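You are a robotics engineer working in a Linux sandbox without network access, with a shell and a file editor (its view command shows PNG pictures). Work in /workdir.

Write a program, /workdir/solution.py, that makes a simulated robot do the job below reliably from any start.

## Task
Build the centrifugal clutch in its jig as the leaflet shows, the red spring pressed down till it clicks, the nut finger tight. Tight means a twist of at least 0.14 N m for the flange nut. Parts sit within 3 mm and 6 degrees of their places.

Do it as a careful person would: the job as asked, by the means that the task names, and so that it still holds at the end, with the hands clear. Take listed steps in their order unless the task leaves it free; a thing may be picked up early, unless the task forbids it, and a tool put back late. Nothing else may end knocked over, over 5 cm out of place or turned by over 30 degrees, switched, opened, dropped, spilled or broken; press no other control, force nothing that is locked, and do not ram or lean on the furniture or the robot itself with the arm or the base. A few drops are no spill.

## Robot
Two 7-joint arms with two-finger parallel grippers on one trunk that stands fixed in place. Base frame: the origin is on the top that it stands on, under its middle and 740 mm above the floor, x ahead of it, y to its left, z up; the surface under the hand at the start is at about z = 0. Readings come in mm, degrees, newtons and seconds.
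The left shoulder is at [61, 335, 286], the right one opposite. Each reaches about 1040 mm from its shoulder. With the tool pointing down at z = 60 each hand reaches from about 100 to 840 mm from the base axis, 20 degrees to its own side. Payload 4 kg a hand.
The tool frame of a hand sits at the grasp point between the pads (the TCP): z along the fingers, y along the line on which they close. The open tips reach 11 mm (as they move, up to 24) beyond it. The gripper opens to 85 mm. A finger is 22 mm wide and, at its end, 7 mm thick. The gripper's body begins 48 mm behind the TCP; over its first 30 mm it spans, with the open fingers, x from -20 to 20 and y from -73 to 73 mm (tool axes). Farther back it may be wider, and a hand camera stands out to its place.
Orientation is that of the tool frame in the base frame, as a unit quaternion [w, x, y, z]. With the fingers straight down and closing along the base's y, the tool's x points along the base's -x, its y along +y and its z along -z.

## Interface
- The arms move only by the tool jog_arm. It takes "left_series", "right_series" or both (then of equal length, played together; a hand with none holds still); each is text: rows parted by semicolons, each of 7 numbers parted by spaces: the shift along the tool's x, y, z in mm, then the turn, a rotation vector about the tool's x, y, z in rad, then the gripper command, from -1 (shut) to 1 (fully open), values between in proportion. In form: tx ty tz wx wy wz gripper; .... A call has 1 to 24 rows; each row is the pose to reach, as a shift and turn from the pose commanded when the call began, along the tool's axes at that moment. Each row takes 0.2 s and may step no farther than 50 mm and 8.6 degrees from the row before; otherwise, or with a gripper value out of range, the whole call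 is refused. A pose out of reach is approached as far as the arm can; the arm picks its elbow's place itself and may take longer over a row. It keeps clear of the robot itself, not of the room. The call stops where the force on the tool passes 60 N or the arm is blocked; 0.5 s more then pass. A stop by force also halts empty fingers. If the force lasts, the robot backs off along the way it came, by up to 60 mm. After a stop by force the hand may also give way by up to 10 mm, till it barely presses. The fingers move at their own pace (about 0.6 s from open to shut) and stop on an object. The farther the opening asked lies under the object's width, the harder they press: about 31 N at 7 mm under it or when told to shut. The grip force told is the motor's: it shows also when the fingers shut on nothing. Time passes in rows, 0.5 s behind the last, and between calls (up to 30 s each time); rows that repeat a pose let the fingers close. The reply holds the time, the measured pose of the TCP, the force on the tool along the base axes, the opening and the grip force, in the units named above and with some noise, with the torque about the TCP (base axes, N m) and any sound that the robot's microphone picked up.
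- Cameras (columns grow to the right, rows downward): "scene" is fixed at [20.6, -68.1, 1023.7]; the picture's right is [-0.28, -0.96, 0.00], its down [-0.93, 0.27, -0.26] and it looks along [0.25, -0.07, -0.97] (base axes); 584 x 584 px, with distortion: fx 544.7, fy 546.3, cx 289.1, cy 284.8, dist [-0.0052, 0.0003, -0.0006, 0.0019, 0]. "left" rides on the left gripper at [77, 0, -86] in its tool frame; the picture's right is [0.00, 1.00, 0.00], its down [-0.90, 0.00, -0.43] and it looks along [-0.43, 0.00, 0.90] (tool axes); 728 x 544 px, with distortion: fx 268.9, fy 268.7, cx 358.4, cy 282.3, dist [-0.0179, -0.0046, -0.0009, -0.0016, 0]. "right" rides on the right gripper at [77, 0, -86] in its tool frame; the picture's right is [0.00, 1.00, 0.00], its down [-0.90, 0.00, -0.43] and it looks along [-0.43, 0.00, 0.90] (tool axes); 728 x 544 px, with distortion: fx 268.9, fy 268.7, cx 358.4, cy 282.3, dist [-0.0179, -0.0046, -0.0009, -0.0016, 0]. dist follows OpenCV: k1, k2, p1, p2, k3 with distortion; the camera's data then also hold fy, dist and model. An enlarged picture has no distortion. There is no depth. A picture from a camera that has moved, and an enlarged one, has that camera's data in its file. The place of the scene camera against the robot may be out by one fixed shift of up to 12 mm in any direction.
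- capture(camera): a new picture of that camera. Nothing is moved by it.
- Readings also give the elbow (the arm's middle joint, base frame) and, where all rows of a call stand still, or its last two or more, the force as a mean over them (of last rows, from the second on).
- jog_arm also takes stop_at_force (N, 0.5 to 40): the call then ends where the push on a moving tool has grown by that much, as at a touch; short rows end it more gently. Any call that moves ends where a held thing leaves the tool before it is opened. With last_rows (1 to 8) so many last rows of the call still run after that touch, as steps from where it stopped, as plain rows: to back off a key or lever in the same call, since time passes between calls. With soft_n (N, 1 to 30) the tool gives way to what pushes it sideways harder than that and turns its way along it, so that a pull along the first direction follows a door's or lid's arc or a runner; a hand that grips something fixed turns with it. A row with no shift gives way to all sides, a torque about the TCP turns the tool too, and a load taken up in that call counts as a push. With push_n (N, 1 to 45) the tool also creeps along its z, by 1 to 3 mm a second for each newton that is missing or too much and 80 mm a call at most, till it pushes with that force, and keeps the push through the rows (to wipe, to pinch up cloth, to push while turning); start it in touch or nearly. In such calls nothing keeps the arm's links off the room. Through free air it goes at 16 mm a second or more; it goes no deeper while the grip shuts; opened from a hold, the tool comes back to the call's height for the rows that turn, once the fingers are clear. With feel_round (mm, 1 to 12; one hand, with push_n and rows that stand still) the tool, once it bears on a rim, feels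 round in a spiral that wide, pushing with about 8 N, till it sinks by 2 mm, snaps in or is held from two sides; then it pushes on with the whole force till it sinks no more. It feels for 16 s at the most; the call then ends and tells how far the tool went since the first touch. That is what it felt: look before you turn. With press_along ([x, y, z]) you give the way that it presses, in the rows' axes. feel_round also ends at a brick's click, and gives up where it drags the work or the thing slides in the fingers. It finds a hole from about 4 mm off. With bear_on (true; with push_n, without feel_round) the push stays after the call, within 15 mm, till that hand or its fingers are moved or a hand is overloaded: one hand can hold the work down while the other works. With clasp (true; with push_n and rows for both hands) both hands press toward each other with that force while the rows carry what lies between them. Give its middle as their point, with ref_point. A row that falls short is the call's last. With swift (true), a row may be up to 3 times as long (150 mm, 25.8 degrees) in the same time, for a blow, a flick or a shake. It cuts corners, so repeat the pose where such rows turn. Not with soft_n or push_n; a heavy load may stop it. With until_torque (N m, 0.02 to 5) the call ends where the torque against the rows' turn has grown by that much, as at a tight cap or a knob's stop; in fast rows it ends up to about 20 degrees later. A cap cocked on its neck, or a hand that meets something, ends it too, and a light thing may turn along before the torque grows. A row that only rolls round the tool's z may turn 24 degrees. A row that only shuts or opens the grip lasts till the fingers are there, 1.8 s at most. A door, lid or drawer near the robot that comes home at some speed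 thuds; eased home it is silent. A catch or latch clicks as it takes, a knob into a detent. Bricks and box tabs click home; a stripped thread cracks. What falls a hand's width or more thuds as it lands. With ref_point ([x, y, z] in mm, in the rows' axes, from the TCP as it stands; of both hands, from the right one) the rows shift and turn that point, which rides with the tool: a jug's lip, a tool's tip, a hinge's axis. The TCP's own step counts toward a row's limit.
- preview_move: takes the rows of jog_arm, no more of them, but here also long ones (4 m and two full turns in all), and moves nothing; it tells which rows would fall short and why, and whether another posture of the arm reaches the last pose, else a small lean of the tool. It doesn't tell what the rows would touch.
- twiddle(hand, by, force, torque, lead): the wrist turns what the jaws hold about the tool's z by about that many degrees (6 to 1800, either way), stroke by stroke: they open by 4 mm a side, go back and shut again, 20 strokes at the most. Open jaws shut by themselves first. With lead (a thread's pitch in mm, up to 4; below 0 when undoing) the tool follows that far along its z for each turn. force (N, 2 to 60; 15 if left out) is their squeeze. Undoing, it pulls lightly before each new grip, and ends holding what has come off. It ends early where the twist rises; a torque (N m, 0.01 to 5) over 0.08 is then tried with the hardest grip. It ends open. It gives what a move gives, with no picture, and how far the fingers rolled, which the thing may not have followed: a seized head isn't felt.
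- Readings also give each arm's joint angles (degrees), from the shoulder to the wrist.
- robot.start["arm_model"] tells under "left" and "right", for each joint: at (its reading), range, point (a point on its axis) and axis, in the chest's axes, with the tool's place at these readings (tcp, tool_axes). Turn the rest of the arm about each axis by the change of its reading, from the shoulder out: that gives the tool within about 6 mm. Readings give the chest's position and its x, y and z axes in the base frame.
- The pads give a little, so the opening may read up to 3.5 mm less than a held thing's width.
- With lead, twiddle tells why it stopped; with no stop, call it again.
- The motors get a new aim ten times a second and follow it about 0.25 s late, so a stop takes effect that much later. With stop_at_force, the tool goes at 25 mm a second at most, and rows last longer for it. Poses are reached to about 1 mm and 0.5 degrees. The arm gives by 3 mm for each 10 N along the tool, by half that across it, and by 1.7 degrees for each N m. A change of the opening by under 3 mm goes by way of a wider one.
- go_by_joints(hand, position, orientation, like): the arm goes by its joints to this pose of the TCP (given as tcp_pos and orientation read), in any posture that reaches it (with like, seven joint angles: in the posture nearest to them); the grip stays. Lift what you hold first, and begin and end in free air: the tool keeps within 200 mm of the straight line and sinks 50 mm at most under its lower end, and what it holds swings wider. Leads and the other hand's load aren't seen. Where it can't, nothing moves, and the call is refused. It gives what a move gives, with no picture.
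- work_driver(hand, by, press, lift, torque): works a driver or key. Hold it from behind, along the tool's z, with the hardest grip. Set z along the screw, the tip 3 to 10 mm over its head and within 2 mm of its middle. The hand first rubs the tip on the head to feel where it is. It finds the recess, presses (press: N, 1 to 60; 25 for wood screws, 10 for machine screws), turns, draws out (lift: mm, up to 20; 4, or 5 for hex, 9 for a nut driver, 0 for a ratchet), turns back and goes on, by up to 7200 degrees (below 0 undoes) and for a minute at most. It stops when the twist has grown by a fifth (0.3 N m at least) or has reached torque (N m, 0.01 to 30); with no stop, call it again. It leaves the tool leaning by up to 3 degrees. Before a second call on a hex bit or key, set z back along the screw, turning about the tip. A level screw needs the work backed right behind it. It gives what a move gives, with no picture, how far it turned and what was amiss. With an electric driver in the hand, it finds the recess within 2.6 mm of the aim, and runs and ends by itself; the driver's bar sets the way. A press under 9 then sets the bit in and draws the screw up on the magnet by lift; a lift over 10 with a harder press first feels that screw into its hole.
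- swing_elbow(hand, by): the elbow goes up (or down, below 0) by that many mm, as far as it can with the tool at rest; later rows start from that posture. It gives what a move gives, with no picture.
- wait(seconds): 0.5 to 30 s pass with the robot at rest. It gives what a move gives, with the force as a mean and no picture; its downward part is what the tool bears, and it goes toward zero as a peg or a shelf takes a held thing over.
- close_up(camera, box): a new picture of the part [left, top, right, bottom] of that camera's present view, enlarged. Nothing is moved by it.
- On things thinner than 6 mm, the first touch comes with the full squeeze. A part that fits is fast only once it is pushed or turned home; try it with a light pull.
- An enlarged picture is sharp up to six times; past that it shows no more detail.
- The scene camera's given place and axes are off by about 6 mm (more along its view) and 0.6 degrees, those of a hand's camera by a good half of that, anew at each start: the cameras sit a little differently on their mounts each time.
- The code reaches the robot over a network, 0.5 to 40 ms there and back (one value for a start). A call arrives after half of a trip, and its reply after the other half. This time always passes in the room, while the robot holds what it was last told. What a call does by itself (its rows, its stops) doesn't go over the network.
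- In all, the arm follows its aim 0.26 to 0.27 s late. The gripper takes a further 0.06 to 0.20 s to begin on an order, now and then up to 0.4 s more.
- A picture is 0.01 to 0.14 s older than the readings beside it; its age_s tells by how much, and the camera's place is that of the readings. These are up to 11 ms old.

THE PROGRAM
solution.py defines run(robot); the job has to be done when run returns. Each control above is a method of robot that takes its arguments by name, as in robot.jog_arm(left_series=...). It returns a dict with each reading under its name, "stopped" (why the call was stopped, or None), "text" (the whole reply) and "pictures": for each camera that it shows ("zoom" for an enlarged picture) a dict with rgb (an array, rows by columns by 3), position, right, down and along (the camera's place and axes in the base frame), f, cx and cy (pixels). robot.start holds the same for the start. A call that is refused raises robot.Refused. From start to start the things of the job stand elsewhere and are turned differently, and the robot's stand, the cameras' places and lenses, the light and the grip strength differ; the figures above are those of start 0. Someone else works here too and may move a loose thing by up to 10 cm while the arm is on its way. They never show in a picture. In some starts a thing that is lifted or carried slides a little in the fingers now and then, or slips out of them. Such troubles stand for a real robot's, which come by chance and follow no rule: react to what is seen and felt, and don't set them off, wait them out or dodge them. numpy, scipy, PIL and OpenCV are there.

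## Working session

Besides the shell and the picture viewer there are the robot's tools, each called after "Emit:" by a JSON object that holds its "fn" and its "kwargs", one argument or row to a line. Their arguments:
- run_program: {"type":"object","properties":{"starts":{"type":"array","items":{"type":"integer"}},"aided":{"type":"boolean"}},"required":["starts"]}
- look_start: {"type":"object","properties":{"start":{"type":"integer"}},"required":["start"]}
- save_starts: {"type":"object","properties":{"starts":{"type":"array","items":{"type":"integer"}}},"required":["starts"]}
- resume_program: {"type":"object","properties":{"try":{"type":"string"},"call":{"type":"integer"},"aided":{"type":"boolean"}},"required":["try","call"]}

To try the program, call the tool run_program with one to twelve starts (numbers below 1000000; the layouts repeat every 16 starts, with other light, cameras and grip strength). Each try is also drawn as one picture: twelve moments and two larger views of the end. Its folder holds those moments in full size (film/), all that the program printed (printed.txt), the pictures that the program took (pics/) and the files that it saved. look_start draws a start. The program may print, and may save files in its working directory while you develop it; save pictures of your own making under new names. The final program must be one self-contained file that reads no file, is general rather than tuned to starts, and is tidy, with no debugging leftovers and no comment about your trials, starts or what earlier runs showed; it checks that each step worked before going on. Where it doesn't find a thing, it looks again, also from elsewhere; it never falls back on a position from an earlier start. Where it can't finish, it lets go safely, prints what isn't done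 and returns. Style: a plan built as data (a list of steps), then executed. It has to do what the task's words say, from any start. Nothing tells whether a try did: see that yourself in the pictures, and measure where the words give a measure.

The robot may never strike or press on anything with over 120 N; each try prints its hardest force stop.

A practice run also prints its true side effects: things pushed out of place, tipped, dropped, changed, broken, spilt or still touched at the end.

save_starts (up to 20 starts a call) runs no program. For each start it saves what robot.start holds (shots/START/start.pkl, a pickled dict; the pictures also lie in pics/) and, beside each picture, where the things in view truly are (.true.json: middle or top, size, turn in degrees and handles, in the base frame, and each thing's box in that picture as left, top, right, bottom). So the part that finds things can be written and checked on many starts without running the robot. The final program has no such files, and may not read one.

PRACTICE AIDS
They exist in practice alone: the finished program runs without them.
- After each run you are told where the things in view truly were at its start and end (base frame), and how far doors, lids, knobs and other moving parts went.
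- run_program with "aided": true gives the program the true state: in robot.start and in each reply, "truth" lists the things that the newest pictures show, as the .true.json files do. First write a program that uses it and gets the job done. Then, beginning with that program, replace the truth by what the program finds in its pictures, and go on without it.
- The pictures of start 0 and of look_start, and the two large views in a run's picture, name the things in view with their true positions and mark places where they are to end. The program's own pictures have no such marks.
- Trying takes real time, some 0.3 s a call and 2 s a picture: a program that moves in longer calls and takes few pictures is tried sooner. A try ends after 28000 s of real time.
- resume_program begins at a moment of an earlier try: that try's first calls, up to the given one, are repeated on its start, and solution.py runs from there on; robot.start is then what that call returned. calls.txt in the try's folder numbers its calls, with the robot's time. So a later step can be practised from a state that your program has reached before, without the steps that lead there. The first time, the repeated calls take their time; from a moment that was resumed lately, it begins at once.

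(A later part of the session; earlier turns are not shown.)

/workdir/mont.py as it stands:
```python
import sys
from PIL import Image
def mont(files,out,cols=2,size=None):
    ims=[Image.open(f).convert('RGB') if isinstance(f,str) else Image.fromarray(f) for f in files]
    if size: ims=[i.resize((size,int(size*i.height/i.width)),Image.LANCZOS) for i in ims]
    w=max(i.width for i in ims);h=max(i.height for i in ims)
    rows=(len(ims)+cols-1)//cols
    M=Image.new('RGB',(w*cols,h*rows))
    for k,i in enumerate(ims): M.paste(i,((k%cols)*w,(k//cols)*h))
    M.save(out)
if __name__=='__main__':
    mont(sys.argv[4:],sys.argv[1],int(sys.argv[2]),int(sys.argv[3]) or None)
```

```bash
cd /workdir; cat > log.sh <<'EOF'
#!/bin/bash
sed -E 's/(left|right)_//g; s/array//g; s/np.float64//g; s/  +/ /g; s/ \(the readings are from after the stop\)//; s/; the commanded pose is now the measured one//' runs/$1/printed.txt | grep -v -E '^ seen (4|8|13) ' | cut -c1-${2:-170}
EOF
./log.sh 012_start11 200
```

```text
 1 c57 t594 survey 6: shoe 1.01 [458 -18 22]; shoe 0.90 [ 190 -144 22]; shoe 0.88 [ 317 -166 22]; spacer 0.88 [405 -74 18]; bush 0.86 [436 52 23]; washer 0.79 [ 255 -280 15]; cover 0.76 [266 176 17]; 
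== first shoe c57
 2 c63 t623 inspect shoe {'shoe': 0.78} at [459.5 -17.8 21.4] tilt 0.4
 3 c66 t629 before shoe left jig=True open=71.9 (120.86000496691705, ([ 0., -0., 0.])) 0.76 at [459.5 -18. 21.3] tilt 0.3
 descent False -0.66 False [-0.1, -0.6, 0.1] [ 0.66 -1.22 0.66] c72
 closed 57.9 57.9 22.1 [0.4, 0.3, 0.0] c73
 in hand [0.78 0.79] across 0.1 tipped 0.3 spin 0.2 slid False [-0.03 0.1 0.07] [-0.32 0.11 0.44] 57.9 c78
 4 c78 t649 held shoe at [298.5 -44.5 130.6] tilt 0.5
 jig [-0.28 -0.09 -0. -0. -0. -0.03] 0.76 c79
 down False -0.74 [-0.1, 2.6, 3.7] [ 0.48 0.1 -0.01 0.11 -0.29 -0.18] c86
 seen 0 0.84 [ 0.1 -0.12 -0.64] 0.3 0.1 c94
 5 c94 t675 seated shoe 0.8366498631724804 at [299.8 -43.4 60.3] tilt 0.3
Done: first shoe.
== second shoe c94
 6 c100 t694 inspect shoe {'shoe': 0.74} at [ 190.2 -143.8 22.1] tilt 0.6
 7 c104 t705 before shoe left jig=True open=71.9 (-176.24217134674387, ([ 0., -0., 0.])) 0.82 at [ 190. -143.6 21.7] tilt 0.3
 descent False 0.74 False [0.3, 0.4, 0.7] [-0.37 -0.07 -0.74] c107
 closed 57.9 57.9 22.4 [0.0, -0.6, 0.0] c108
 in hand [0.71 0.75] across 0.3 tipped 0.9 spin -0.2 slid False [ 0.16 -0.27 0.08] [-0.42 -0.21 0.91] 57.9 c113
 8 c113 t726 held shoe at [324.7 -70.8 131.1] tilt 0.6
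 jig [ 0.54 -0.09 0. -0. 0. 0.14] 0.72 c114
 down True 4.65 [-0.6, -0.6, 0.0] [ 0.26 -0.49 -0. 0.25 0.01 0.07] c121
 seen 0 0.74 [ 0.3 0.18 -0.28] 3.1 0.8 c131
 9 c131 t758 seated shoe 0.7369640244469287 at [324.9 -69.9 60.6] tilt 3.1
Done: second shoe.
== third shoe c131
 10 c137 t778 inspect shoe {'shoe': 0.75} at [ 317.4 -164.9 21.2] tilt 1.5
 11 c140 t789 before shoe right jig=True open=66.9 (158.67907233873572, ([ 0., -0., 0.])) 0.80 at [ 317.6 -165. 21.2] tilt 0.1
 descent False 0.18 False [-0.4, -0.7, -0.3] [ 0.89 -0.12 -0.18] c146
 closed 58.0 57.9 22.5 [-0.2, 0.7, -0.8] c147
 in hand [0.81 0.82] across 0.4 tipped 0.7 spin 0.1 slid False [ 0.22 -0.31 0.01] [ 0.16 -0.31 0.07] 58.0 c152
 12 c152 t810 held shoe at [334.3 -35. 130.3] tilt 0.1
 jig [ 0.06 -0.1 0. -0. 0. 0.69] 0.67 c153
 down True 5.59 [1.1, 0.5, 0.9] [-0.02 0.87 -0. 0.45 -0.07 -0.05] c156
 seen 0 0.78 [ 0.32 -0.32 0.48] 0.5 0.1 c164
 13 c164 t838 seated shoe 0.7816576289124761 at [335.8 -35.9 61.4] tilt 0.5
Done: third shoe.
== red spring c164
 14 c172 t853 inspect spring {'spring': 0.63} at [374.7 170.3 25.7] tilt 0.9
 15 c175 t857 before spring left jig=True open=60.4 (120.77044769875309, ([ 0., -0., 0.])) 0.75 at [374.7 170.3 25.3] tilt 0.1
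 descent False -0.13 False [0.1, -0.1, 0.4] [ 0.46 -0.31 0.13] c181
 closed 45.6 46.4 22.1 [-0.9, -1.1, 1.3] c182
 in hand [0.73 0.73] across 0.1 tipped 0.4 spin 0.0 slid False [-0.01 -0.05 0.01] [-0.22 -0.04 0.33] 45.6 c187
 16 c187 t881 held spring at [319.9 -48.3 125. ] tilt 0.3
 !! heard: snap c195
 down False -0.22 [1.7, 1.4, 0.6] [ 0.22 -0.42 0.01 -0.1 -0.17 -0. ] c195
 seen 0 0.61 [-0.07 -0.14 0.32] 0.9 0.0 c203
 17 c203 t911 seated spring 0.6128589103862617 at [320.2 -50. 65.8] tilt 0.9
Done: red spring.
== cover c203
 18 c209 t923 inspect cover {'cover': 0.75} at [276.7 170.1 24.6] tilt 0.5
 19 c212 t929 before cover left jig=True open=69 (89.91761412203785, ([ 0., -0., 0.])) 0.73 at [277.1 170.2 24.4] tilt 0.1
 descent False -0.54 False [-0.5, -0.2, 1.1] [ 0.05 -0.16 0.54] c215
 closed 53.9 55 19.7 [-0.7, -0.2, 0.3] c216
 in hand [0.73 0.75] across 0.3 tipped 0.5 spin 0.1 slid False [ 0.23 -0.1 0.08] [-0.22 0. 0.75] 53.9 c221
 20 c221 t948 held cover at [325.8 -50.8 126.2] tilt 0.1
 jig [-0.09 -0.31 0. 0. -0. -0.59] 0.63 c222
 down True 1.3 [-0.5, 0.3, 0.7] [ 0.17 -0.97 0. -0.01 0.37 -0.02] c228
 seen 0 0.69 [0.64 0.28 0.55] 0.6 -0.2 c236
 21 c236 t980 seated cover 0.6878715860220795 at [327.8 -49.8 70.6] tilt 0.6
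Done: cover.
== spacer c236
 22 c244 t997 inspect spacer {'washer': 0.47, 'spacer': 0.69} at [405.7 -73.7 18.2] tilt 2.2
 23 c247 t1003 before spacer right jig=True open=38 (-162.7936031319189, ([ 0., -0., 0.])) 0.77 at [406.3 -73.4 18.2] tilt 0.3
 descent True -1.97 True [0.5, 0.6, 0.2] [0.32 0.21 1.97] c249
 closed 23.3 24 21.1 [0.3, 0.0, 2.3] c250
 in hand [0.68 0.72] across 0.4 tipped 2.4 spin -0.0 slid False [ 0.57 -0.14 0.01] [-0.28 -0.1 1.04] 23.3 c255
 24 c255 t1019 held spacer at [319.9 -48.8 128. ] tilt 0.7
 down True -0.12 [0.3, 0.8, 1.2] [ 0.07 0.55 0. -0.06 -0.15 -0.01] c259
 seen 0 0.68 [ 0.15 -0.15 0.03] 3.7 -0.3 c267
 25 c267 t1043 seated spacer 0.6840285907999779 at [320.3 -50.3 75.2] tilt 3.7
Done: spacer.
== bush c267
 26 c273 t1052 inspect bush {'bush': 0.73} at [435.9 51.5 23.1] tilt 0.8
 27 c276 t1057 before bush right jig=True open=31 (-151.74312621812263, ([ 0., -0., 0.])) 0.85 at [436.1 51.6 22.8] tilt 0.4
 descent False -0.15 False [-0.6, -0.1, 0.6] [-0.86 1.12 0.15] c282
 closed 17.0 17 23.1 [0.3, 0.1, 0.4] c283
 in hand [0.75 0.82] across 0.2 tipped 1.3 spin -0.2 slid False [ 0.5 -0.05 0.03] [-1.03 -0.01 1.62] 17.0 c288
 28 c288 t1075 held bush at [321.6 -48.9 133. ] tilt 0.4
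 down True -0.36 [3.1, 0.5, -0.3] [-0.02 0. 0. 0.19 0.14 -0.01] c294
 seen 0 0.77 [-0.17 0.01 1.01] 0.4 -0.5 c302
 29 c302 t1105 seated bush 0.7687780844565384 at [320. -50.1 89.2] tilt 0.4
Done: bush.
== drum c302
 30 c308 t1146 inspect drum {'drum': 0.59} at [ 453.9 -179.4 35.2] tilt 0.3
 31 c311 t1163 before drum right jig=True open=52.5 (-157.788002277399, ([ 0., -0., 0.])) 0.60 at [ 454.1 -179.6 34.8] tilt 0.3
 descent False 0.97 False [0.3, 0.1, 0.1] [ 0.46 -0.01 -0.97] c314
 closed 36.8 38.5 20.5 [0.6, -0.6, 0.7] c315
 in hand [0.58 0.58] across 0.2 tipped 0.5 spin 7.9 slid False [ 0.17 -0.11 0.01] [ 0.14 -0.1 0.06] 36.8 c320
 32 c320 t1188 held drum at [319.3 -51.5 145. ] tilt 1.0
 down False -1.25 [0.1, -0.7, -1.7] [-0.21 -0.65 -0. -0.17 0.31 -0.01] c331
 seen 0 0.59 [-0.73 0.93 -1.25] 0.1 0.0 c339
 33 c339 t1244 seated drum 0.5855850659960865 at [319.4 -49.2 74.1] tilt 0.1
Done: drum.
== washer c339
 34 c346 t1268 inspect washer {'washer': 0.76, 'spacer': 0.29} at [ 260.1 -280.1 24.5] tilt 0.1
 35 c352 t1287 before washer left jig=True open=40 (114.40039859353134, ([ 0., -0., 0.])) 0.78 at [ 260.3 -280. 24.4] tilt 0.1
 descent False 0.25 False [0.0, 0.1, 0.3] [-0.24 0.43 -0.25] c357
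 closed 23.9 26 24.3 [0.3, 0.2, -0.5] c358
 in hand [0.77 0.79] across 0.1 tipped 1.0 spin -0.3 slid False [ 0.07 -0.04 0.03] [-0.43 -0.02 0.74] 23.9 c363
 36 c363 t1314 held washer at [320.5 -51. 124. ] tilt 0.0
 down True 1.86 [-1.5, 0.9, 1.7] [ 0.23 -0.67 -0. 0.04 0.13 0.03] c365
 seen 0 0.84 [0.07 0.11 0.58] 0.6 -0.7 c373
 37 c373 t1345 seated washer 0.8439965439721727 at [320.2 -50. 98.9] tilt 0.6
Done: washer.
== flange nut c373
 38 c381 t1360 inspect nut {'nut': 0.73} at [ 471. -106.3 21.2] tilt 0.4
 39 c384 t1364 before nut right jig=True open=31 (-105.2993907819242, ([ 0., -0., 0.])) 0.75 at [ 471.1 -106. 20.8] tilt 0.2
 descent False 0.91 False [0.2, -0.7, 0.5] [-1.55 -0.64 -0.91] c389
 closed 17.0 17 23.3 [0.5, -0.1, 0.0] c390
 in hand [0.68 0.72] across 0.1 tipped 1.8 spin 0.3 slid False [ 0.19 -0.14 0.03] [-1.92 -0.02 2.59] 17.0 c395
 40 c395 t1386 held nut at [319.9 -52.2 129.5] tilt 0.3
 down True 7.88 [1.0, 1.0, 0.9] [ 0.41 -0.01 0. -0.06 0.04 0.12] c398
 twiddle mean force: [-0.25, -0.04, -0.11] | wrist_torque: [-0.01, -0.01, -0.05] | grip_width: 85.2 | mean force: [-0.12, 0.08, 0.15] | wrist_torque: [-0.03, 0.0, 0.04] | grip_width: 26.4 | fingers ro
 twiddle mean force: [-0.08, -0.31, -0.01] | wrist_torque: [-0.01, -0.03, -0.05] | grip_width: 85.2 | mean force: [0.07, -0.07, 0.12] | wrist_torque: [-0.01, -0.01, 0.02] | grip_width: 26.4 | fingers 
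 !! twiddle the twist at the wrist rose to the torque asked for c401
 twiddle mean force: [-0.17, 0.11, -0.14] | wrist_torque: [0.03, -0.02, 0.01] | grip_width: 85.2 | mean force: [-0.37, 0.08, -0.03] | wrist_torque: [-0.01, 0.01, 0.0] | grip_width: 26.4 | fingers roll
 !! jog_arm stopped in row 4 (right hand): the torque grew by the amount asked c403
 twist 0.06 wrist_torque: [0.02, -0.03, 0.0] | grip_width: 85.2 | wrist_torque: [-0.02, -0.02, 0.06] | grip_width: 17.4 | right joints allow a turn about the tool's z of: [180.0, -300.0] | stopped in 
 !! jog_arm stopped in row 3 (right hand): the torque grew by the amount asked c405
 twist 0.05 wrist_torque: [0.01, -0.01, 0.02] | grip_width: 85.2 | wrist_torque: [0.02, -0.02, 0.05] | grip_width: 17.4 | right joints allow a turn about the tool's z of: [180.0, -300.0] | stopped in 
 !! jog_arm stopped in row 3 (right hand): the torque grew by the amount asked c407
 twist 0.07 wrist_torque: [0.01, 0.04, 0.02] | grip_width: 85.2 | wrist_torque: [0.01, -0.01, 0.07] | grip_width: 17.4 | right joints allow a turn about the tool's z of: [180.0, -300.0] | stopped in r
 seen 0 0.5 [-0.26 0.64 0.4 ] 0.1 -4.5 c416
 41 c416 t1829 seated nut 0.5015524665294409 at [319.9 -49.5 106. ] tilt 0.1
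flange nut: it isn't home yet.
 !! twiddle the twist at the wrist rose to the torque asked for c422
 twiddle mean force: [-0.17, 0.06, 0.0] | wrist_torque: [0.02, -0.04, 0.0] | grip_width: 85.2 | mean force: [-0.14, 0.35, 0.0] | wrist_torque: [-0.03, -0.01, -0.01] | grip_width: 30.2 | fingers rolled
 twist 0.14 wrist_torque: [-0.02, -0.03, 0.01] | grip_width: 85.2 | wrist_torque: [-0.01, 0.02, 0.14] | grip_width: 18.6 | right joints allow a turn about the tool's z of: [280.0, -200.0] c424
 twist 0.11 wrist_torque: [0.01, 0.01, 0.01] | grip_width: 85.2 | wrist_torque: [0.06, -0.08, 0.11] | grip_width: 19.8 | right joints allow a turn about the tool's z of: [270.0, -220.0] c426
 twist 0.0 wrist_torque: [-0.01, 0.01, -0.01] | grip_width: 85.2 | wrist_torque: [0.01, 0.0, 0.0] | grip_width: 19.3 | right joints allow a turn about the tool's z of: [250.0, -230.0] c428
 seen 0 0.54 [-0.43 0.51 0.55] 0.6 7.4 c437
 42 c437 t1940 seated nut 0.543545047865097 at [319.7 -49.6 106.1] tilt 0.6
flange nut: it isn't home yet.
 !! twiddle the twist at the wrist rose to the torque asked for c442
 twiddle mean force: [-0.16, -0.15, 0.12] | wrist_torque: [-0.03, 0.01, 0.01] | grip_width: 85.2 | mean force: [0.06, 0.25, 0.31] | wrist_torque: [0.0, 0.0, 0.0] | grip_width: 30.3 | fingers rolled: 3
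 twist 0.21 wrist_torque: [0.01, 0.01, 0.02] | grip_width: 85.2 | wrist_torque: [0.0, -0.04, 0.21] | grip_width: 18.9 | right joints allow a turn about the tool's z of: [280.0, -210.0] c444
 seen 0 0.74 [-0.33 0.54 0.74] 0.4 22.1 c453
 43 c453 t2007 seated nut 0.7399666416321422 at [319.8 -49.6 106.3] tilt 0.4
Done: flange nut.
```

```bash
cd /workdir; f(){ ./log.sh $1 ${2:-150} | grep -v -E '^ (closed|jig|descent False)|Done|held |seated| before .* jig=True' | cut -c1-${2:-150}; }; echo START0; f 012_start0 | head -120
```

```text
START0
 1 c56 t537 survey 6: shoe 1.06 [104 10 8]; shoe 1.03 [332 61 22]; spacer 1.02 [450 11 4]; shoe 1.01 [ 136 -153 22]; bush 0.98 [ 238 -159 23]; washer 
== first shoe c56
 2 c63 t587 inspect shoe {'shoe': 0.73} at [104.1 9.6 8.9] tilt 0.9
 3 c66 t598 before shoe left jig=False open=71.9 (-168.35361777387476, ([-2.02, 9.79, 0. ])) 0.78 at [103.7 9.4 8.2] tilt 0.4
 in hand [0.69 0.8 ] across 0.3 tipped 0.2 spin 0.0 slid False [-0.18 0.05 0.11] [-1.24 0.18 1.44] 58.0 c75
 5 c88 t639 inspect shoe {'shoe': 0.8} at [332. 60.7 22.1] tilt 0.6
 in hand [0.78 0.85] across 0.2 tipped 0.6 spin 0.2 slid False [-0.18 -0.26 0.09] [-0.8 -0.17 1.08] 57.7 c100
 down True 21.92 [0.4, 0.2, -1.3] [-0.36 0.25 0. 0.2 -0.14 0.28] c106
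 round -1.26 mean force: [-0.46, 0.67, 6.66] | wrist_torque: [0.23, 0.18, 0.06] | grip_width: 57.7 | mean force: [0.0, -0.01, 0.01] | wrist_torque: [-
 seen 0 0.8 [ 1.15 0.39 -0.02] 2.3 -0.6 c115
== second shoe c115
 9 c126 t766 inspect shoe {'shoe': 0.79} at [ 136.3 -153.2 22.7] tilt 0.6
 10 c129 t776 before shoe left jig=False open=71.9 (175.43967971971898, ([0.8 , 9.97, 0. ])) 0.83 at [ 136. -153.4 22.2] tilt 0.5
 in hand [0.72 0.77] across 0.1 tipped 0.8 spin -0.2 slid False [ 0.03 -0.14 0.09] [-0.74 -0.1 1.21] 58.3 c138
 12 c153 t831 inspect shoe {'shoe': 0.77} at [ 319.8 -211. 21.5] tilt 0.2
 in hand [0.75 0.77] across 0.3 tipped 0.2 spin 0.1 slid False [-0.18 0.2 0.06] [-0.62 0.22 0.62] 58.1 c164
 down True 4.75 [-0.6, -0.9, 1.8] [-0. 0.16 0. -0.06 0.15 -0.01] c172
 seen 0 0.82 [ 0.18 -0.2 -1.39] 0.3 -0.3 c180
== third shoe c180
 16 c188 t910 inspect shoe {'shoe': 0.76} at [242.3 69.9 21.3] tilt 0.6
third shoe: the shoe is not in the fingers.
 18 c204 t963 survey 1: washer 1.16 [456 9 1]; shoe 1.02 [242 71 22]; bush 0.98 [ 238 -159 23]; washer 0.92 [ 210 -280 16]; nut 0.83 [ 168 -235 20]; c
 19 c210 t992 inspect shoe {'shoe': 0.77} at [241.5 71.4 21.9] tilt 0.4
 20 c215 t1006 before shoe left jig=False open=43 (-139.0742771334608, ([ 0., -0., 0.])) 0.78 at [241.3 70.7 21.8] tilt 0.4
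 in hand [0.71 0.73] across 0.3 tipped 0.6 spin 0.5 slid False [0.19 0.01 0.06] [-0.36 0.03 1. ] 28.2 c225
 22 c243 t1065 inspect shoe {'shoe': 0.77} at [ 320.3 -210.9 21.8] tilt 0.5
 in hand [0.68 0.71] across 0.2 tipped 1.0 spin 0.1 slid False [ 0.07 -0.15 0.06] [-0.44 -0.14 0.77] 57.7 c258
 down True 4.8 [-1.4, 0.9, 1.2] [ 0.04 -1.05 -0.01 -0.02 0.29 -0.05] c263
 seen 0 0.76 [-0.5 -0.7 0.35] 3.4 0.7 c271
== red spring c271
 26 c279 t1133 inspect spring {'spring': 0.65} at [325.2 170.2 25.7] tilt 0.4
 in hand [0.7 0.71] across 0.2 tipped 0.7 spin 0.0 slid False [-0.31 0.06 0. ] [-0.6 0.05 0.41] 45.7 c293
 !! heard: snap c298
 down True -0.37 [-1.1, -2.3, -0.9] [-0.09 0.13 0.01 -0.16 -0.08 0.24] c298
 seen 0 0.58 [-0.3 -0.4 0.44] 1.1 0.0 c306
== cover c306
 30 c312 t1199 inspect cover {'cover': 0.71} at [227.1 170.1 24.6] tilt 0.4
 in hand [0.51 0.76] across 1.7 tipped 1.6 spin -0.2 slid True [-1.44 -0.47 -0.07] [-0.26 0. -2.52] 53.8 c327
 down True 27.06 [-1.2, -0.3, -0.8] [ 0.26 0.54 -0.01 0.15 0.16 0.05] c330
 round 3.38 mean force: [0.06, -0.02, 0.03] | wrist_torque: [0.01, 0.02, -0.01] | grip_width: 85.2 | mean force: [-0.43, -0.22, 6.56] | wrist_torque: 
 seen 0 0.65 [ 0.3 -0.94 0.63] 2.7 -0.4 c339
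== spacer c339
 34 c346 t1328 inspect spacer {'washer': 0.48, 'spacer': 0.7} at [449.8 10.2 4.3] tilt 0.7
 !! heard: thud c357
 seen 0 0.22 [-0.05 -0.32 4.42] 4.3 0.0 c365
 37 c368 t1371 survey 1: spacer 0.98 [352 -14 18]; nut 0.81 [ 168 -235 20]; bush 0.78 [ 238 -159 23]; washer 0.71 [ 208 -286 15]; drum 0.42 [ 188 -382
 38 c374 t1382 inspect spacer {'washer': 0.47, 'spacer': 0.68} at [352.1 -13.6 18.2] tilt 0.5
 in hand [0.69 0.7 ] across 0.1 tipped 1.7 spin -0.0 slid False [-0.09 0.11 -0.01] [-0.64 0.1 0.71] 23.9 c389
 down True -0.17 [-0.3, -0.7, -0.6] [-0.6 0.3 -0.01 0.1 0.14 0.09] c391
 seen 0 0.75 [0.66 0.05 0.3 ] 2.2 -0.4 c399
== bush c399
 42 c405 t1437 inspect bush {'bush': 0.78} at [ 238.4 -159.1 23.1] tilt 0.3
 in hand [0.69 0.77] across 0.1 tipped 0.6 spin -0.2 slid False [0.16 0.11 0.05] [-1.47 0.04 2. ] 17.3 c421
 down True 0.88 [0.2, -0.2, 0.7] [ 0.19 -0.01 0. -0.18 0.25 0.02] c427
 seen 0 0.81 [-0.02 0.39 0.11] 0.0 0.5 c435
== drum c435
 46 c444 t1518 inspect drum {'drum': 0.54} at [ 190.2 -385. 32.1] tilt 16.1
 47 c449 t1541 before drum right jig=False open=52.5 (17.73835429947141, ([10.27, 19.45, 0. ])) 0.57 at [ 190.1 -384.9 32.1] tilt 16.0
drum: there is no clear way for the drum.
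Laying the drum down: there is no clear way for the drum.
 48 c469 t1582 survey 1: washer 0.95 [ 211 -277 16]; drum 0.90 [ 197 -390 23]; nut 0.78 [ 168 -235 20]
 49 c475 t1618 inspect drum {'drum': 0.64} at [ 197.4 -389.1 31.3] tilt 14.7
 50 c478 t1637 before drum right jig=False open=52.5 (143.68950538986167, ([20.66, 7.95, 0. ])) 0.62 at [ 197.3 -388.9 31.6] tilt 14.8
 in hand [0.59 0.59] across 0.8 tipped 0.3 spin -6.7 slid False [0.89 0.08 0.04] [0.86 0.1 0.12] 36.8 c486
 52 c497 t1700 inspect drum {'drum': 0.63} at [ 321.1 -209. 35.5] tilt 0.2
 in hand [0.61 0.61] across 0.0 tipped 0.3 spin -6.7 slid False [-0.03 0.05 0.05] [-0.07 0.04 0.14] 36.8 c509
 down False -0.58 [-0.2, 0.0, 1.0] [-0.08 -0.29 0. -0.06 0.22 -0.21] c517
 seen 0 0.63 [ 0.37 0.27 -1.08] 0.2 0.1 c525
== washer c525
 56 c531 t1773 inspect washer {'washer': 0.79} at [ 210.3 -279.9 25. ] tilt 0.6
 in hand [0.74 0.76] across 0.2 tipped 0.6 spin 0.1 slid False [-0.21 0.12 0.03] [-1.09 0.09 1.27] 25.1 c545
 down True 1.93 [0.8, -0.9, -0.3] [ 0.33 -0.19 0. -0.1 -0.12 -0.08] c549
 seen 0 0.83 [0.14 0.43 0.41] 0.8 -0.5 c557
== flange nut c557
 60 c563 t1844 inspect nut {'nut': 0.75} at [ 168. -234.7 20.5] tilt 0.0
 in hand [0.73 0.77] across 0.5 tipped 1.4 spin 0.1 slid False [-0.47 0.06 0.02] [-1.85 -0.02 1.78] 17.1 c578
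 down True 7.48 [0.6, 0.1, 0.8] [-0.01 0.33 -0. -0.11 0.19 0.06] c581
 twiddle mean force: [0.1, 0.01, 0.19] | wrist_torque: [0.0, -0.04, 0.05] | grip_width: 26.3 | mean force: [0.04, 0.0, -0.07] | wrist_torque: [-0.02, 
 twiddle mean force: [-0.09, 0.12, -0.16] | wrist_torque: [0.01, 0.0, -0.02] | grip_width: 26.3 | mean force: [0.04, -0.18, -0.03] | wrist_torque: [-0
 !! twiddle the twist at the wrist rose to the torque asked for c584
 twiddle mean force: [0.23, 0.19, -0.16] | wrist_torque: [0.0, -0.01, 0.0] | grip_width: 26.3 | mean force: [0.16, 0.02, -0.02] | wrist_torque: [-0.03
 !! jog_arm stopped in row 4 (left hand): the torque grew by the amount asked c586
 twist 0.04 wrist_torque: [0.03, 0.0, -0.04] | grip_width: 17.1 | wrist_torque: [0.0, -0.04, 0.01] | grip_width: 85.2 | left joints allow a turn about
 !! jog_arm stopped in row 3 (left hand): the torque grew by the amount asked c588
 twist 0.03 wrist_torque: [0.01, 0.09, -0.03] | grip_width: 17.1 | wrist_torque: [0.0, 0.02, 0.04] | grip_width: 85.2 | left joints allow a turn about
 !! jog_arm stopped in row 3 (left hand): the torque grew by the amount asked c590
 twist 0.03 wrist_torque: [0.01, -0.03, -0.03] | grip_width: 17.1 | wrist_torque: [0.0, -0.01, 0.01] | grip_width: 85.2 | left joints allow a turn abo
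 seen 0 0.51 [-0.27 0.36 -0.15] 0.7 -1.6 c600
flange nut: it isn't home yet.
 !! twiddle the twist at the wrist rose to the torque asked for c606
 twiddle mean force: [-0.19, 0.04, 0.06] | wrist_torque: [0.01, -0.02, 0.0] | grip_width: 30.4 | mean force: [0.04, -0.03, 0.04] | wrist_torque: [0.01
 !! jog_arm stopped in row 3 (left hand): the torque grew by the amount asked c608
 twist 0.04 wrist_torque: [-0.02, -0.03, -0.04] | grip_width: 17.3 | wrist_torque: [0.0, -0.06, 0.02] | grip_width: 85.2 | left joints allow a turn ab
 !! jog_arm stopped in row 2 (left hand): the torque grew by the amount asked c610
 twist 0.0 wrist_torque: [0.03, -0.01, 0.0] | grip_width: 17.3 | wrist_torque: [0.0, 0.02, 0.02] | grip_width: 85.2 | left joints allow a turn about t
 !! jog_arm stopped in row 3 (left hand): the torque grew by the amount asked c612
 twist 0.01 wrist_torque: [-0.02, -0.04, -0.01] | grip_width: 17.3 | wrist_torque: [0.03, 0.01, 0.01] | grip_width: 85.2 | left joints allow a turn ab
 seen 0 0.48 [-0.68 0.42 -0.05] 0.8 -0.2 c621
flange nut: it isn't home yet.
 !! twiddle the twist at the wrist rose to the torque asked for c627
 twiddle mean force: [0.17, 0.1, -0.09] | wrist_torque: [0.03, -0.02, -0.01] | grip_width: 30.4 | mean force: [-0.2, 0.02, -0.03] | wrist_torque: [0.0
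 !! jog_arm stopped in row 3 (left hand): the torque grew by the amount asked c629
 twist 0.03 wrist_torque: [0.03, -0.02, 0.03] | grip_width: 17.5 | wrist_torque: [-0.02, -0.02, 0.02] | grip_width: 85.2 | left joints allow a turn ab
 !! jog_arm stopped in row 3 (left hand): the torque grew by the amount asked c631
 twist 0.0 wrist_torque: [0.01, -0.03, 0.0] | grip_width: 17.5 | wrist_torque: [0.03, 0.02, 0.02] | grip_width: 85.2 | left joints allow a turn about 
 !! jog_arm stopped in row 3 (left hand): the torque grew by the amount asked c633
 twist 0.06 wrist_torque: [-0.02, 0.0, 0.06] | grip_width: 17.5 | wrist_torque: [-0.03, 0.01, -0.03] | grip_width: 85.2 | left joints allow a turn abo
 seen 0 0.78 [-0.61 -0.06 0.46] 0.1 25.0 c642
 66 c648 t2481 inspect nut {'nut': 0.75} at [269.7 -50. 106.5] tilt 0.1
 in hand [0.68 0.73] across 0.0 tipped 2.3 spin -0.2 slid False [0.28 0.08 0.03] [-2.17 -0.04 3.11] 16.8 c663
 down True 10.81 [-0.8, -0.4, -8.0] [-0.04 -0.01 0. 0.18 0.16 0.07] c665
 round 11.02 mean force: [-0.26, 0.09, -3.1] | wrist_torque: [0.07, -0.07, -0.02] | grip_width: 16.8 | mean force: [-0.04, 0.02, 0.03] | wrist_torque:
 round 12.51 mean force: [-0.69, -0.92, -3.0] | wrist_torque: [-0.14, 0.06, 0.15] | grip_width: 17.3 | mean force: [0.0, 0.03, 0.05] | wrist_torque: [
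 in hand [0.56 0.73] across 0.7 tipped 1.1 spin 0.1 slid False [0.63 0.16 0.02] [-2.94 -0.11 5.38] 16.9 c671
 down True 13.09 [-0.9, 1.6, -9.1] [-0.22 0.29 0. 0.06 0.1 0.38] c677
 round 15.1 mean force: [0.42, 1.18, -2.85] | wrist_torque: [-0.03, -0.04, 0.04] | grip_width: 17.2 | mean force: [-0.01, -0.02, 0.0] | wrist_torque: 
 round 15.89 mean force: [0.0, 0.4, -2.75] | wrist_torque: [0.03, 0.01, -0.01] | grip_width: 16.8 | mean force: [-0.06, 0.0, -0.06] | wrist_torque: [0
 in hand [0.45 0.74] across 2.4 tipped 2.0 spin 0.0 slid True [1.68 0.15 0.04] [-2.73 -0.28 8.13] 16.8 c683
 down True 7.96 [0.1, 0.0, -9.5] [-0.72 -0.25 -0.02 0.12 -0.05 0.25] c687
 !! twiddle the grip shut on nothing c688
```

```bash
cd /workdir; ./log.sh 012_start0 220 | sed -n '/== third/,/ 19 c210/p;/== spacer/,/ 37 c368/p;/== drum/,/ 49 c475/p'; ./log.sh 012_start0 900 | grep -m1 ' round'; sed -n '345,358p;449,466p' runs/012_start0/calls.txt | cut -c1-150
```

```text
== third shoe c180
 16 c188 t910 inspect shoe {'shoe': 0.76} at [242.3 69.9 21.3] tilt 0.6
 17 c191 t918 before shoe left jig=True open=71.9 (129.74623240801722, ([ 0., -0., 0.])) 0.79 at [241.7 70.1 21.5] tilt 0.2
 descent False 0.16 False [0.6, 0.6, 0.8] [ 0.31 -0.23 -0.16] c196
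 closed 57.9 57.9 27.9 [-0.7, -0.3, 1.2] c197
 !! jog_arm stopped in row 4 (left hand): the held thing left the tool c199
third shoe: the shoe is not in the fingers.
 18 c204 t963 survey 1: washer 1.16 [456 9 1]; shoe 1.02 [242 71 22]; bush 0.98 [ 238 -159 23]; washer 0.92 [ 210 -280 16]; nut 0.83 [ 168 -235 20]; cover 0.81 [227 172 16]; spring 0.67 [328 173 16]; drum 0.42 [ 188 -382
 19 c210 t992 inspect shoe {'shoe': 0.77} at [241.5 71.4 21.9] tilt 0.4
== spacer c339
 34 c346 t1328 inspect spacer {'washer': 0.48, 'spacer': 0.7} at [449.8 10.2 4.3] tilt 0.7
 35 c349 t1334 before spacer right jig=True open=38 (-2.575210602463787, ([ 0., -0., 0.])) 0.82 at [449.9 10.2 4.4] tilt 0.4
 descent False -0.8 False [-0.3, 0.2, 0.1] [-0.37 -1.01 0.8 ] c352
 closed 23.7 24 26.4 [-0.4, 0.2, 0.5] c353
 !! heard: thud c357
 !! jog_arm stopped in row 13 (right hand): the held thing left the tool c357
spacer: the right arm was stopped on its way: stopped in row 13 (right hand): the held thing left the tool.
 seen 0 0.22 [-0.05 -0.32 4.42] 4.3 0.0 c365
 36 c365 t1359 seated spacer 0.42 at None tilt None
 37 c368 t1371 survey 1: spacer 0.98 [352 -14 18]; nut 0.81 [ 168 -235 20]; bush 0.78 [ 238 -159 23]; washer 0.71 [ 208 -286 15]; drum 0.42 [ 188 -382 25]
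== drum c435
 46 c444 t1518 inspect drum {'drum': 0.54} at [ 190.2 -385. 32.1] tilt 16.1
 47 c449 t1541 before drum right jig=False open=52.5 (17.73835429947141, ([10.27, 19.45, 0. ])) 0.57 at [ 190.1 -384.9 32.1] tilt 16.0
 descent False 0.36 False [-0.7, 0.6, 0.4] [-0.22 0.32 -0.36] c455
 closed 36.9 38.5 25.7 [1.3, -3.1, 1.8] c456
drum: there is no clear way for the drum.
Laying the drum down: there is no clear way for the drum.
 48 c469 t1582 survey 1: washer 0.95 [ 211 -277 16]; drum 0.90 [ 197 -390 23]; nut 0.78 [ 168 -235 20]
 49 c475 t1618 inspect drum {'drum': 0.64} at [ 197.4 -389.1 31.3] tilt 14.7
 round -1.26 mean force: [-0.46, 0.67, 6.66] | wrist_torque: [0.23, 0.18, 0.06] | grip_width: 57.7 | mean force: [0.0, -0.01, 0.01] | wrist_torque: [-0.01, -0.04, -0.04] | grip_width: 85.4 | left joints allow a turn about the tool's z of: [330.0, -140.0] | the left tool went since the first touch: [1.7, 0.6, -1.4] c107
345 615.4 s jog_arm
346 615.4 s close_up
347 617.2 s preview_move
348 619.4 s jog_arm
349 619.4 s close_up
350 620.9 s jog_arm
351 621.9 s jog_arm
352 624.6 s jog_arm
353 625.9 s jog_arm
354 627.1 s jog_arm
355 628.4 s jog_arm
356 628.5 s preview_move
357 631.4 s jog_arm
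358 632.8 s jog_arm
449 770.0 s close_up
450 771.8 s jog_arm
451 772.8 s jog_arm
452 773.7 s jog_arm
453 774.6 s jog_arm
454 775.6 s jog_arm
455 778.1 s jog_arm
456 779.4 s jog_arm
457 780.6 s jog_arm
458 781.9 s jog_arm
459 782.0 s preview_move
460 782.3 s preview_move
461 783.6 s jog_arm
462 783.9 s preview_move
463 784.1 s preview_move
464 788.6 s jog_arm
465 789.9 s jog_arm
466 791.3 s jog_arm
```

```bash
cd /workdir; f(){ ./log.sh $1 ${2:-150} | grep -v -E '^ (closed|jig|descent False|twist|twiddle|in hand.*slid False)|Done|held |seated| before .* jig=True|inspect .*: 0.[678][0-9]*} at' | cut -c1-${2:-150}; }; echo START15; f 012_start15 | head -48; ./log.sh 012_start15 200 | sed -n '/== washer/,/ 47 c478/p'
```

```text
START15
 1 c57 t554 survey 6: shoe 1.03 [ 240 -139 22]; shoe 1.01 [449 126 22]; shoe 0.98 [357 151 22]; spacer 0.96 [198 42 18]; washer 0.94 [ 255 -380 15]; b
== first shoe c57
 down True -0.29 [0.2, 0.5, -0.5] [-0.35 0.08 0. 0.22 -0.15 0.17] c84
 seen 0 0.78 [-0.27 -0.17 -0.63] 1.4 -0.2 c92
== second shoe c92
 down True 4.49 [-0.3, -0.4, 0.5] [ 0.13 0.37 -0.01 0.05 -0.11 0.28] c120
 seen 0 0.74 [ 0.32 -0.29 -0.34] 0.5 0.3 c130
== third shoe c130
third shoe: there is no clear way for the shoe.
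 down True 4.51 [0.0, -1.0, 0.4] [-0.02 0.15 -0. -0.05 0.08 0.07] c187
 seen 0 0.78 [-0.28 0.44 -0.45] 0.3 0.3 c196
== red spring c196
 !! heard: snap c225
 down True -0.42 [0.3, 0.5, 0.0] [-0.42 -0.35 -0.01 -0.29 0.12 0.21] c225
 seen 0 0.57 [-0.33 0.11 -0.2 ] 1.1 0.0 c235
== cover c235
 down True 0.99 [-0.2, 0.2, 0.1] [ 0.35 -0.05 -0. -0.12 0.21 0.2 ] c262
 seen 0 0.68 [ 0.08 0.01 -0.35] 0.5 0.2 c272
== spacer c272
 down True 0.99 [0.1, 0.4, 0.0] [ 0.69 -0.01 0. -0.22 -0.16 0.2 ] c293
 seen 0 0.72 [-0.02 -0.05 0.52] 4.8 -0.3 c301
spacer: it isn't home yet.
 seen 0 0.73 [ 0.11 -0.07 0.66] 4.8 -0.7 c315
spacer: it isn't home yet.
 seen 0 0.71 [ 0.36 0.09 -0.14] 5.2 -0.5 c329
== bush c329
 down False 0.42 [1.0, 1.6, 3.9] [ 0.09 0.03 0. 0.1 -0. -0. ] c354
 seen 0 0.79 [-0.27 0.07 0.44] 0.7 -0.1 c364
== drum c364
 down True -0.93 [0.4, -0.3, -2.3] [ 0.41 -0.28 -0. 0.12 -0.1 -0.07] c389
 seen 0 0.61 [ 0.08 0.37 -0.93] 0.3 -0.0 c397
== washer c397
 40 c406 t1405 before washer right jig=False open=40 (-157.816482504721, ([-3.78, 9.26, 0. ])) 0.79 at [ 260.2 -379.7 24.6] tilt 0.2
 descent True -1.18 True [-0.3, 0.0, 1.2] [ 0.8 -0.12 1.18] c431
 seen 0 0.44 [0.85 3.67 3.11] 19.1 -0.5 c444
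washer: it isn't home yet.
 seen 0 0.43 [ 0.89 1.39 -0.47] 9.5 0.3 c459
washer: it isn't home yet.
 seen 0 0.44 [ 0.95 1.6 -0.07] 8.9 0.9 c472
 47 c478 t1540 inspect washer {'washer': 0.37} at [ 317.3 -150.8 90.8] tilt 30.1
 48 c481 t1545 survey 1: nut 0.70 [ 454 -207 20]
 49 c502 t1584 survey 6: nut 0.77 [ 454 -208 20]
 50 c522 t1689 inspect spacer {'washer': 0.05, 'spacer': 0.32} at [ -88.4 -411.5 23.7] tilt 78.7
 51 c531 t1710 inspect washer {'washer': 0.21} at [ 192.7 -116.7 12.3] tilt 30.1
 52 c537 t1720 onjig washer 0.3943264593366943 at [ 317. -149.3 99.5] tilt 38.3
 53 c571 t1780 survey 9: nut 0.77 [ 454 -208 20]; washer 0.22 [ 195 -176 15]
 54 c577 t1801 inspect washer {'washer': 0.2} at [ 192.4 -170.4 9.8] tilt 26.9
 55 c583 t1823 inspect washer {'washer': 0.06} at [ 12.6 -71. 29.7] tilt 30.6
== washer c397
 39 c403 t1386 inspect washer {'washer': 0.8} at [ 260.2 -380. 24.8] tilt 0.3
 40 c406 t1405 before washer right jig=False open=40 (-157.816482504721, ([-3.78, 9.26, 0. ])) 0.79 at [ 260.2 -379.7 24.6] tilt 0.2
 descent False 0.74 False [-0.1, -0.9, 0.2] [ 0.45 0.23 -0.74] c408
 closed 23.9 26 40.3 [-0.4, -0.4, -1.0] c409
 in hand [0.81 0.82] across 0.2 tipped 1.1 spin -2.8 slid False [0.15 0.14 0.01] [-0.3 0.18 0.66] 23.9 c414
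 41 c414 t1423 held washer at [351.8 -29.7 39. ] tilt 0.4
 42 c424 t1441 inspect washer {'washer': 0.78} at [348.4 -29.8 15.1] tilt 0.9
 43 c427 t1445 before washer right jig=True open=40 (-108.18897471770886, ([ 0., -0., 0.])) 0.80 at [348.5 -29.7 15.1] tilt 0.1
 descent True -1.18 True [-0.3, 0.0, 1.2] [ 0.8 -0.12 1.18] c431
 closed 24.4 26 39.9 [-1.2, 0.5, 5.3] c432
 !! jog_arm stopped in row 8 (right hand): the held thing left the tool c436
washer: the right arm was stopped on its way: stopped in row 8 (right hand): the held thing left the tool.
 seen 0 0.44 [0.85 3.67 3.11] 19.1 -0.5 c444
 44 c444 t1478 seated washer 0.4445019621445557 at [ 320.8 -146.9 102. ] tilt 19.1
washer: it isn't home yet.
 seen 0 0.43 [ 0.89 1.39 -0.47] 9.5 0.3 c459
 45 c459 t1507 seated washer 0.4327733280115297 at [ 320.8 -149.2 98.5] tilt 9.5
washer: it isn't home yet.
 seen 0 0.44 [ 0.95 1.6 -0.07] 8.9 0.9 c472
 46 c472 t1531 seated washer 0.4350071941245852 at [ 320.9 -149. 98.9] tilt 8.9
 47 c478 t1540 inspect washer {'washer': 0.37} at [ 317.3 -150.8 90.8] tilt 30.1
```

```bash
cd /workdir; f(){ ./log.sh $1 ${2:-150} | grep -v -E '^ (closed|jig|descent False|twist|twiddle|in hand.*slid False|down (True|False) -?[0-5]\.|seen 0 0.[678])|Done|held |seated| before .* jig=True|inspect .*: 0.[678][0-9]*} at.*tilt [01]\.' | cut -c1-${2:-150}; }; echo START8; f 012_start8 | head -42; echo START12; f 012_start12 | head -12; echo START4; f 012_start4 | head -48
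```

```text
START8
 1 c58 t546 survey 6: washer 0.92 [ 109 -220 1]; shoe 0.90 [154 139 22]; shoe 0.90 [102 4 8]; shoe 0.83 [ 151 -129 22]; washer 0.82 [ 207 -280 15]; co
== first shoe c58
== second shoe c96
 7 c107 t687 before shoe right jig=False open=43 (163.6069856322785, ([2.82, 9.59, 0. ])) 0.68 at [101.2 4.5 7.4] tilt 0.1
 descent True -2.44 True [0.7, -0.3, 0.9] [-0.09 0.28 2.44] c113
 in hand [0.68 0.73] across 1.5 tipped 2.2 spin -2.1 slid True [ 1.76 -0.14 0.04] [ 1.21 -0.09 0.81] 27.9 c120
 9 c131 t745 inspect shoe {'shoe': 0.7} at [ 280.5 -169.5 21.9] tilt 2.0
== third shoe c161
 14 c171 t844 before shoe right jig=False open=43 (-63.23301161300859, ([-8.93, -4.5 , 0. ])) 0.72 at [ 149.5 -129.4 21.6] tilt 0.1
 descent True -2.21 True [-0.2, 0.6, 0.1] [ 0.72 -0.17 2.21] c174
== red spring c221
 !! heard: snap c253
 seen 0 0.58 [-0.05 0.14 0.46] 1.2 0.0 c261
== cover c261
 seen 0 0.57 [0.27 0.06 0.92] 0.8 -0.2 c299
== spacer c299
 28 c305 t1118 inspect spacer {'spacer': 0.07} at [ 142.7 -148.9 12.2] tilt 14.5
 29 c308 t1164 survey 1: nut 1.08 [ 203 -403 10]; washer 0.92 [ 110 -219 1]; washer 0.91 [ 211 -283 16]; drum 0.67 [ 394 -147 36]; bush 0.62 [ 196 -32
 30 c319 t1213 inspect spacer {'spacer': 0.29} at [ 7.4 -321.7 14.4] tilt 89.9
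 31 c322 t1296 survey 1: nut 1.08 [ 203 -403 10]; washer 0.78 [ 219 -282 15]; drum 0.67 [ 394 -147 36]; bush 0.62 [ 196 -328 23]; spacer 0.61 [-143 -6
 33 c340 t1378 before spacer right jig=False open=29 (-152.0345709158883, ([-14.07, 26.5 , 0. ])) 0.66 at [ 110. -217.9 4. ] tilt 0.2
 descent True -1.95 True [-0.6, 0.1, 0.5] [-0.8 -0.01 1.95] c345
== bush c388
bush: there is no clear way for the bush.
bush: the bush is no longer where it was.
 44 c433 t1546 survey 1: nut 1.08 [ 203 -403 10]; washer 0.82 [ 209 -282 16]; drum 0.73 [ 394 -148 36]; spacer 0.61 [-143 -607 12]; spacer 0.36 [ 42 -
== drum c468
 49 c477 t1655 inspect drum {'drum': 0.56} at [ 394.1 -148.1 35.6] tilt 0.1
 seen 0 0.56 [ 0.04 -0.66 -0.55] 0.1 -0.6 c506
== washer c506
== flange nut c539
 57 c548 t1835 inspect nut {'nut': 0.73} at [ 201.9 -399.8 6. ] tilt 179.1
 58 c552 t1846 before nut right jig=False open=36 (-173.61567998567054, ([-3.33, 28.94, 0. ])) 0.75 at [ 201.7 -399.9 5.8] tilt 179.2
 descent True 3.13 False [-0.5, -0.1, 0.0] [ 0.76 0.81 -3.13] c556
flange nut: the fingers met something beside the nut.
 59 c562 t1869 survey 1: nut 0.78 [ 202 -400 6]; spacer 0.61 [-143 -607 12]; spacer 0.36 [ 42 -382 12]; spacer 0.29 [-143 -280 12]
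 60 c568 t1884 inspect nut {'nut': 0.62} at [ 202.2 -400.1 6.4] tilt 179.3
 61 c571 t1902 before nut right jig=False open=36 (157.99789458257135, ([15.06, 36.4 , 0. ])) 0.72 at [ 202. -399.9 6.1] tilt 179.5
 63 c596 t1962 inspect nut {'nut': 0.68} at [321.2 70.7 23.3] tilt 102.4
flange nut: neither hand can get at the nut.
 64 c599 t1982 survey 1: nut 0.66 [321 71 24]; spacer 0.61 [-143 -607 12]; spacer 0.36 [ 42 -382 12]; spacer 0.29 [-143 -280 12]
 65 c606 t1994 inspect nut {'nut': 0.68} at [321.1 70.6 23.5] tilt 102.4
START12
 1 c57 t562 survey 6: shoe 1.00 [ 403 -183 22]; spacer 0.98 [ 150 -316 4]; drum 0.97 [ 444 -376 36]; washer 0.93 [ 255 -380 15]; shoe 0.81 [460 28 22]
== first shoe c57
 3 c68 t612 before shoe right jig=False open=43 (-175.2878323613218, ([ 0., -0., 0.])) 0.75 at [ 404.2 -183.1 21.9] tilt 0.1
== second shoe c119
second shoe: the shoe is no longer where it was.
 11 c133 t784 survey 1: spacer 0.98 [ 150 -316 4]; drum 0.97 [ 444 -376 36]; washer 0.93 [ 255 -380 15]; shoe 0.91 [431 79 22]; shoe 0.77 [281 60 29];
 down True 6.04 [-0.2, 0.5, 1.1] [-0.05 -0. -0.01 0.02 0.27 -0.02] c162
== third shoe c172
 16 c180 t906 inspect shoe {'shoe': 0.28} at [278.8 49.2 37.5] tilt 91.7
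 17 c183 t933 survey 1: spacer 0.98 [ 150 -316 4]; drum 0.97 [ 444 -376 36]; washer 0.93 [ 255 -380 15]; nut 0.75 [ 370 -425 19]; spring 0.73 [377 71 
 18 c189 t962 inspect shoe {'shoe': 0.66} at [ 162.9 -130.6 13.9] tilt 89.6
third shoe: neither hand can get at the shoe.
START4
 1 c55 t589 survey 6: shoe 1.02 [557 -54 22]; washer 0.82 [679 -44 15]; shoe 0.81 [333 144 22]; spacer 0.79 [330 50 18]; bush 0.75 [545 29 23]; nut 0.
== first shoe c55
== second shoe c92
 6 c98 t691 inspect shoe {'shoe': 0.69} at [333.7 143.6 23. ] tilt 3.1
== third shoe c126
 10 c134 t772 inspect shoe {'shoe': 0.77} at [ 432.6 -133.9 16.5] tilt 26.0
 11 c137 t787 before shoe right jig=False open=71.9 (134.00892914451538, ([18.87, -7.64, 0. ])) 0.78 at [ 432.7 -134.1 16.3] tilt 25.9
 descent True -3.42 True [0.1, 0.1, 2.7] [-0.68 -0.49 3.42] c139
 13 c159 t835 inspect shoe {'shoe': 0.68} at [329.4 -29.4 22.8] tilt 3.1
== red spring c189
 !! heard: snap c214
 press 30 mean force: [0.01, -0.14, 0.12] | wrist_torque: [-0.01, -0.01, 0.01] | grip_width: 84.7 | mean force: [-5.46, -7.78, 25.32] | wrist_torque: 
 !! heard: pop c215
 seen 0 0.59 [0.45 0.48 0.81] 1.4 0.0 c223
== cover c223
 !! heard: snap c247
== spacer c255
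 25 c261 t1037 inspect spacer {'washer': 0.43, 'spacer': 0.63} at [330.3 49.1 17.7] tilt 2.4
spacer: it isn't home yet.
spacer: it isn't home yet.
== bush c316
 down True 16.2 [-0.3, -0.2, -0.6] [-0.12 0.3 -0. -0.05 -0.1 -0.02] c338
 round -0.3 mean force: [-0.25, -0.04, -0.07] | wrist_torque: [0.03, -0.01, 0.0] | grip_width: 84.7 | mean force: [-1.53, -1.36, 4.41] | wrist_torque:
== drum c347
 35 c353 t1288 inspect drum {'drum': 0.55} at [ 700. -140.7 31.2] tilt 14.7
 seen 0 0.57 [ 0.12 0.3 -0.83] 0.3 -0.3 c380
== washer c380
== flange nut c411
 down True 7.78 [0.1, -0.5, -0.6] [ 0.04 -0.06 -0. -0.06 -0.22 0.09] c438
 !! twiddle the twist at the wrist rose to the torque asked for c441
 !! jog_arm stopped in row 4 (left hand): the torque grew by the amount asked c443
 !! jog_arm stopped in row 3 (left hand): the torque grew by the amount asked c445
 !! jog_arm stopped in row 3 (left hand): the torque grew by the amount asked c447
 seen 0 0.51 [ 0.03 -0.09 0.38] 0.5 -1.7 c456
flange nut: it isn't home yet.
 !! twiddle the twist at the wrist rose to the torque asked for c462
 !! jog_arm stopped in row 4 (left hand): the torque grew by the amount asked c464
 !! jog_arm stopped in row 3 (left hand): the torque grew by the amount asked c466
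 !! jog_arm stopped in row 3 (left hand): the torque grew by the amount asked c468
 seen 0 0.5 [ 0.01 -0.19 0.44] 0.9 0.2 c477
flange nut: it isn't home yet.
 !! twiddle the twist at the wrist rose to the torque asked for c482
 !! jog_arm stopped in row 3 (left hand): the torque grew by the amount asked c484
 !! jog_arm stopped in row 3 (left hand): the torque grew by the amount asked c486
 !! jog_arm stopped in row 3 (left hand): the torque grew by the amount asked c488
 seen 0 0.5 [-0.23 -0.4 0.33] 0.3 2.1 c497
 down True 10.87 [0.6, 0.6, -9.3] [-0.7 -0.1 0. 0.07 0.25 -0.28] c520
 round 12.97 mean force: [0.42, -0.69, -2.79] | wrist_torque: [-0.19, -0.13, -0.01] | grip_width: 16.6 | mean force: [-0.01, 0.03, 0.03] | wrist_torqu
```

```bash
cd /workdir; ls runs/012_start15/*survey*.jpg | head -20; python3 mont.py /tmp/m.png 1 1800 runs/012_start15/n049_survey.jpg; python3 -c "
import cv2
a=cv2.imread('/workdir/runs/012_start15/n049_survey.jpg');print(a.shape);cv2.imwrite('/tmp/m.png',cv2.resize(a,None,fx=0.85,fy=0.85))"
```

```text
runs/012_start15/n001_survey.jpg
runs/012_start15/n048_survey.jpg
runs/012_start15/n049_survey.jpg
runs/012_start15/n053_survey.jpg
runs/012_start15/n058_survey.jpg
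runs/012_start15/n061_survey.jpg
runs/012_start15/n063_survey.jpg
(1088, 2184, 3)
```

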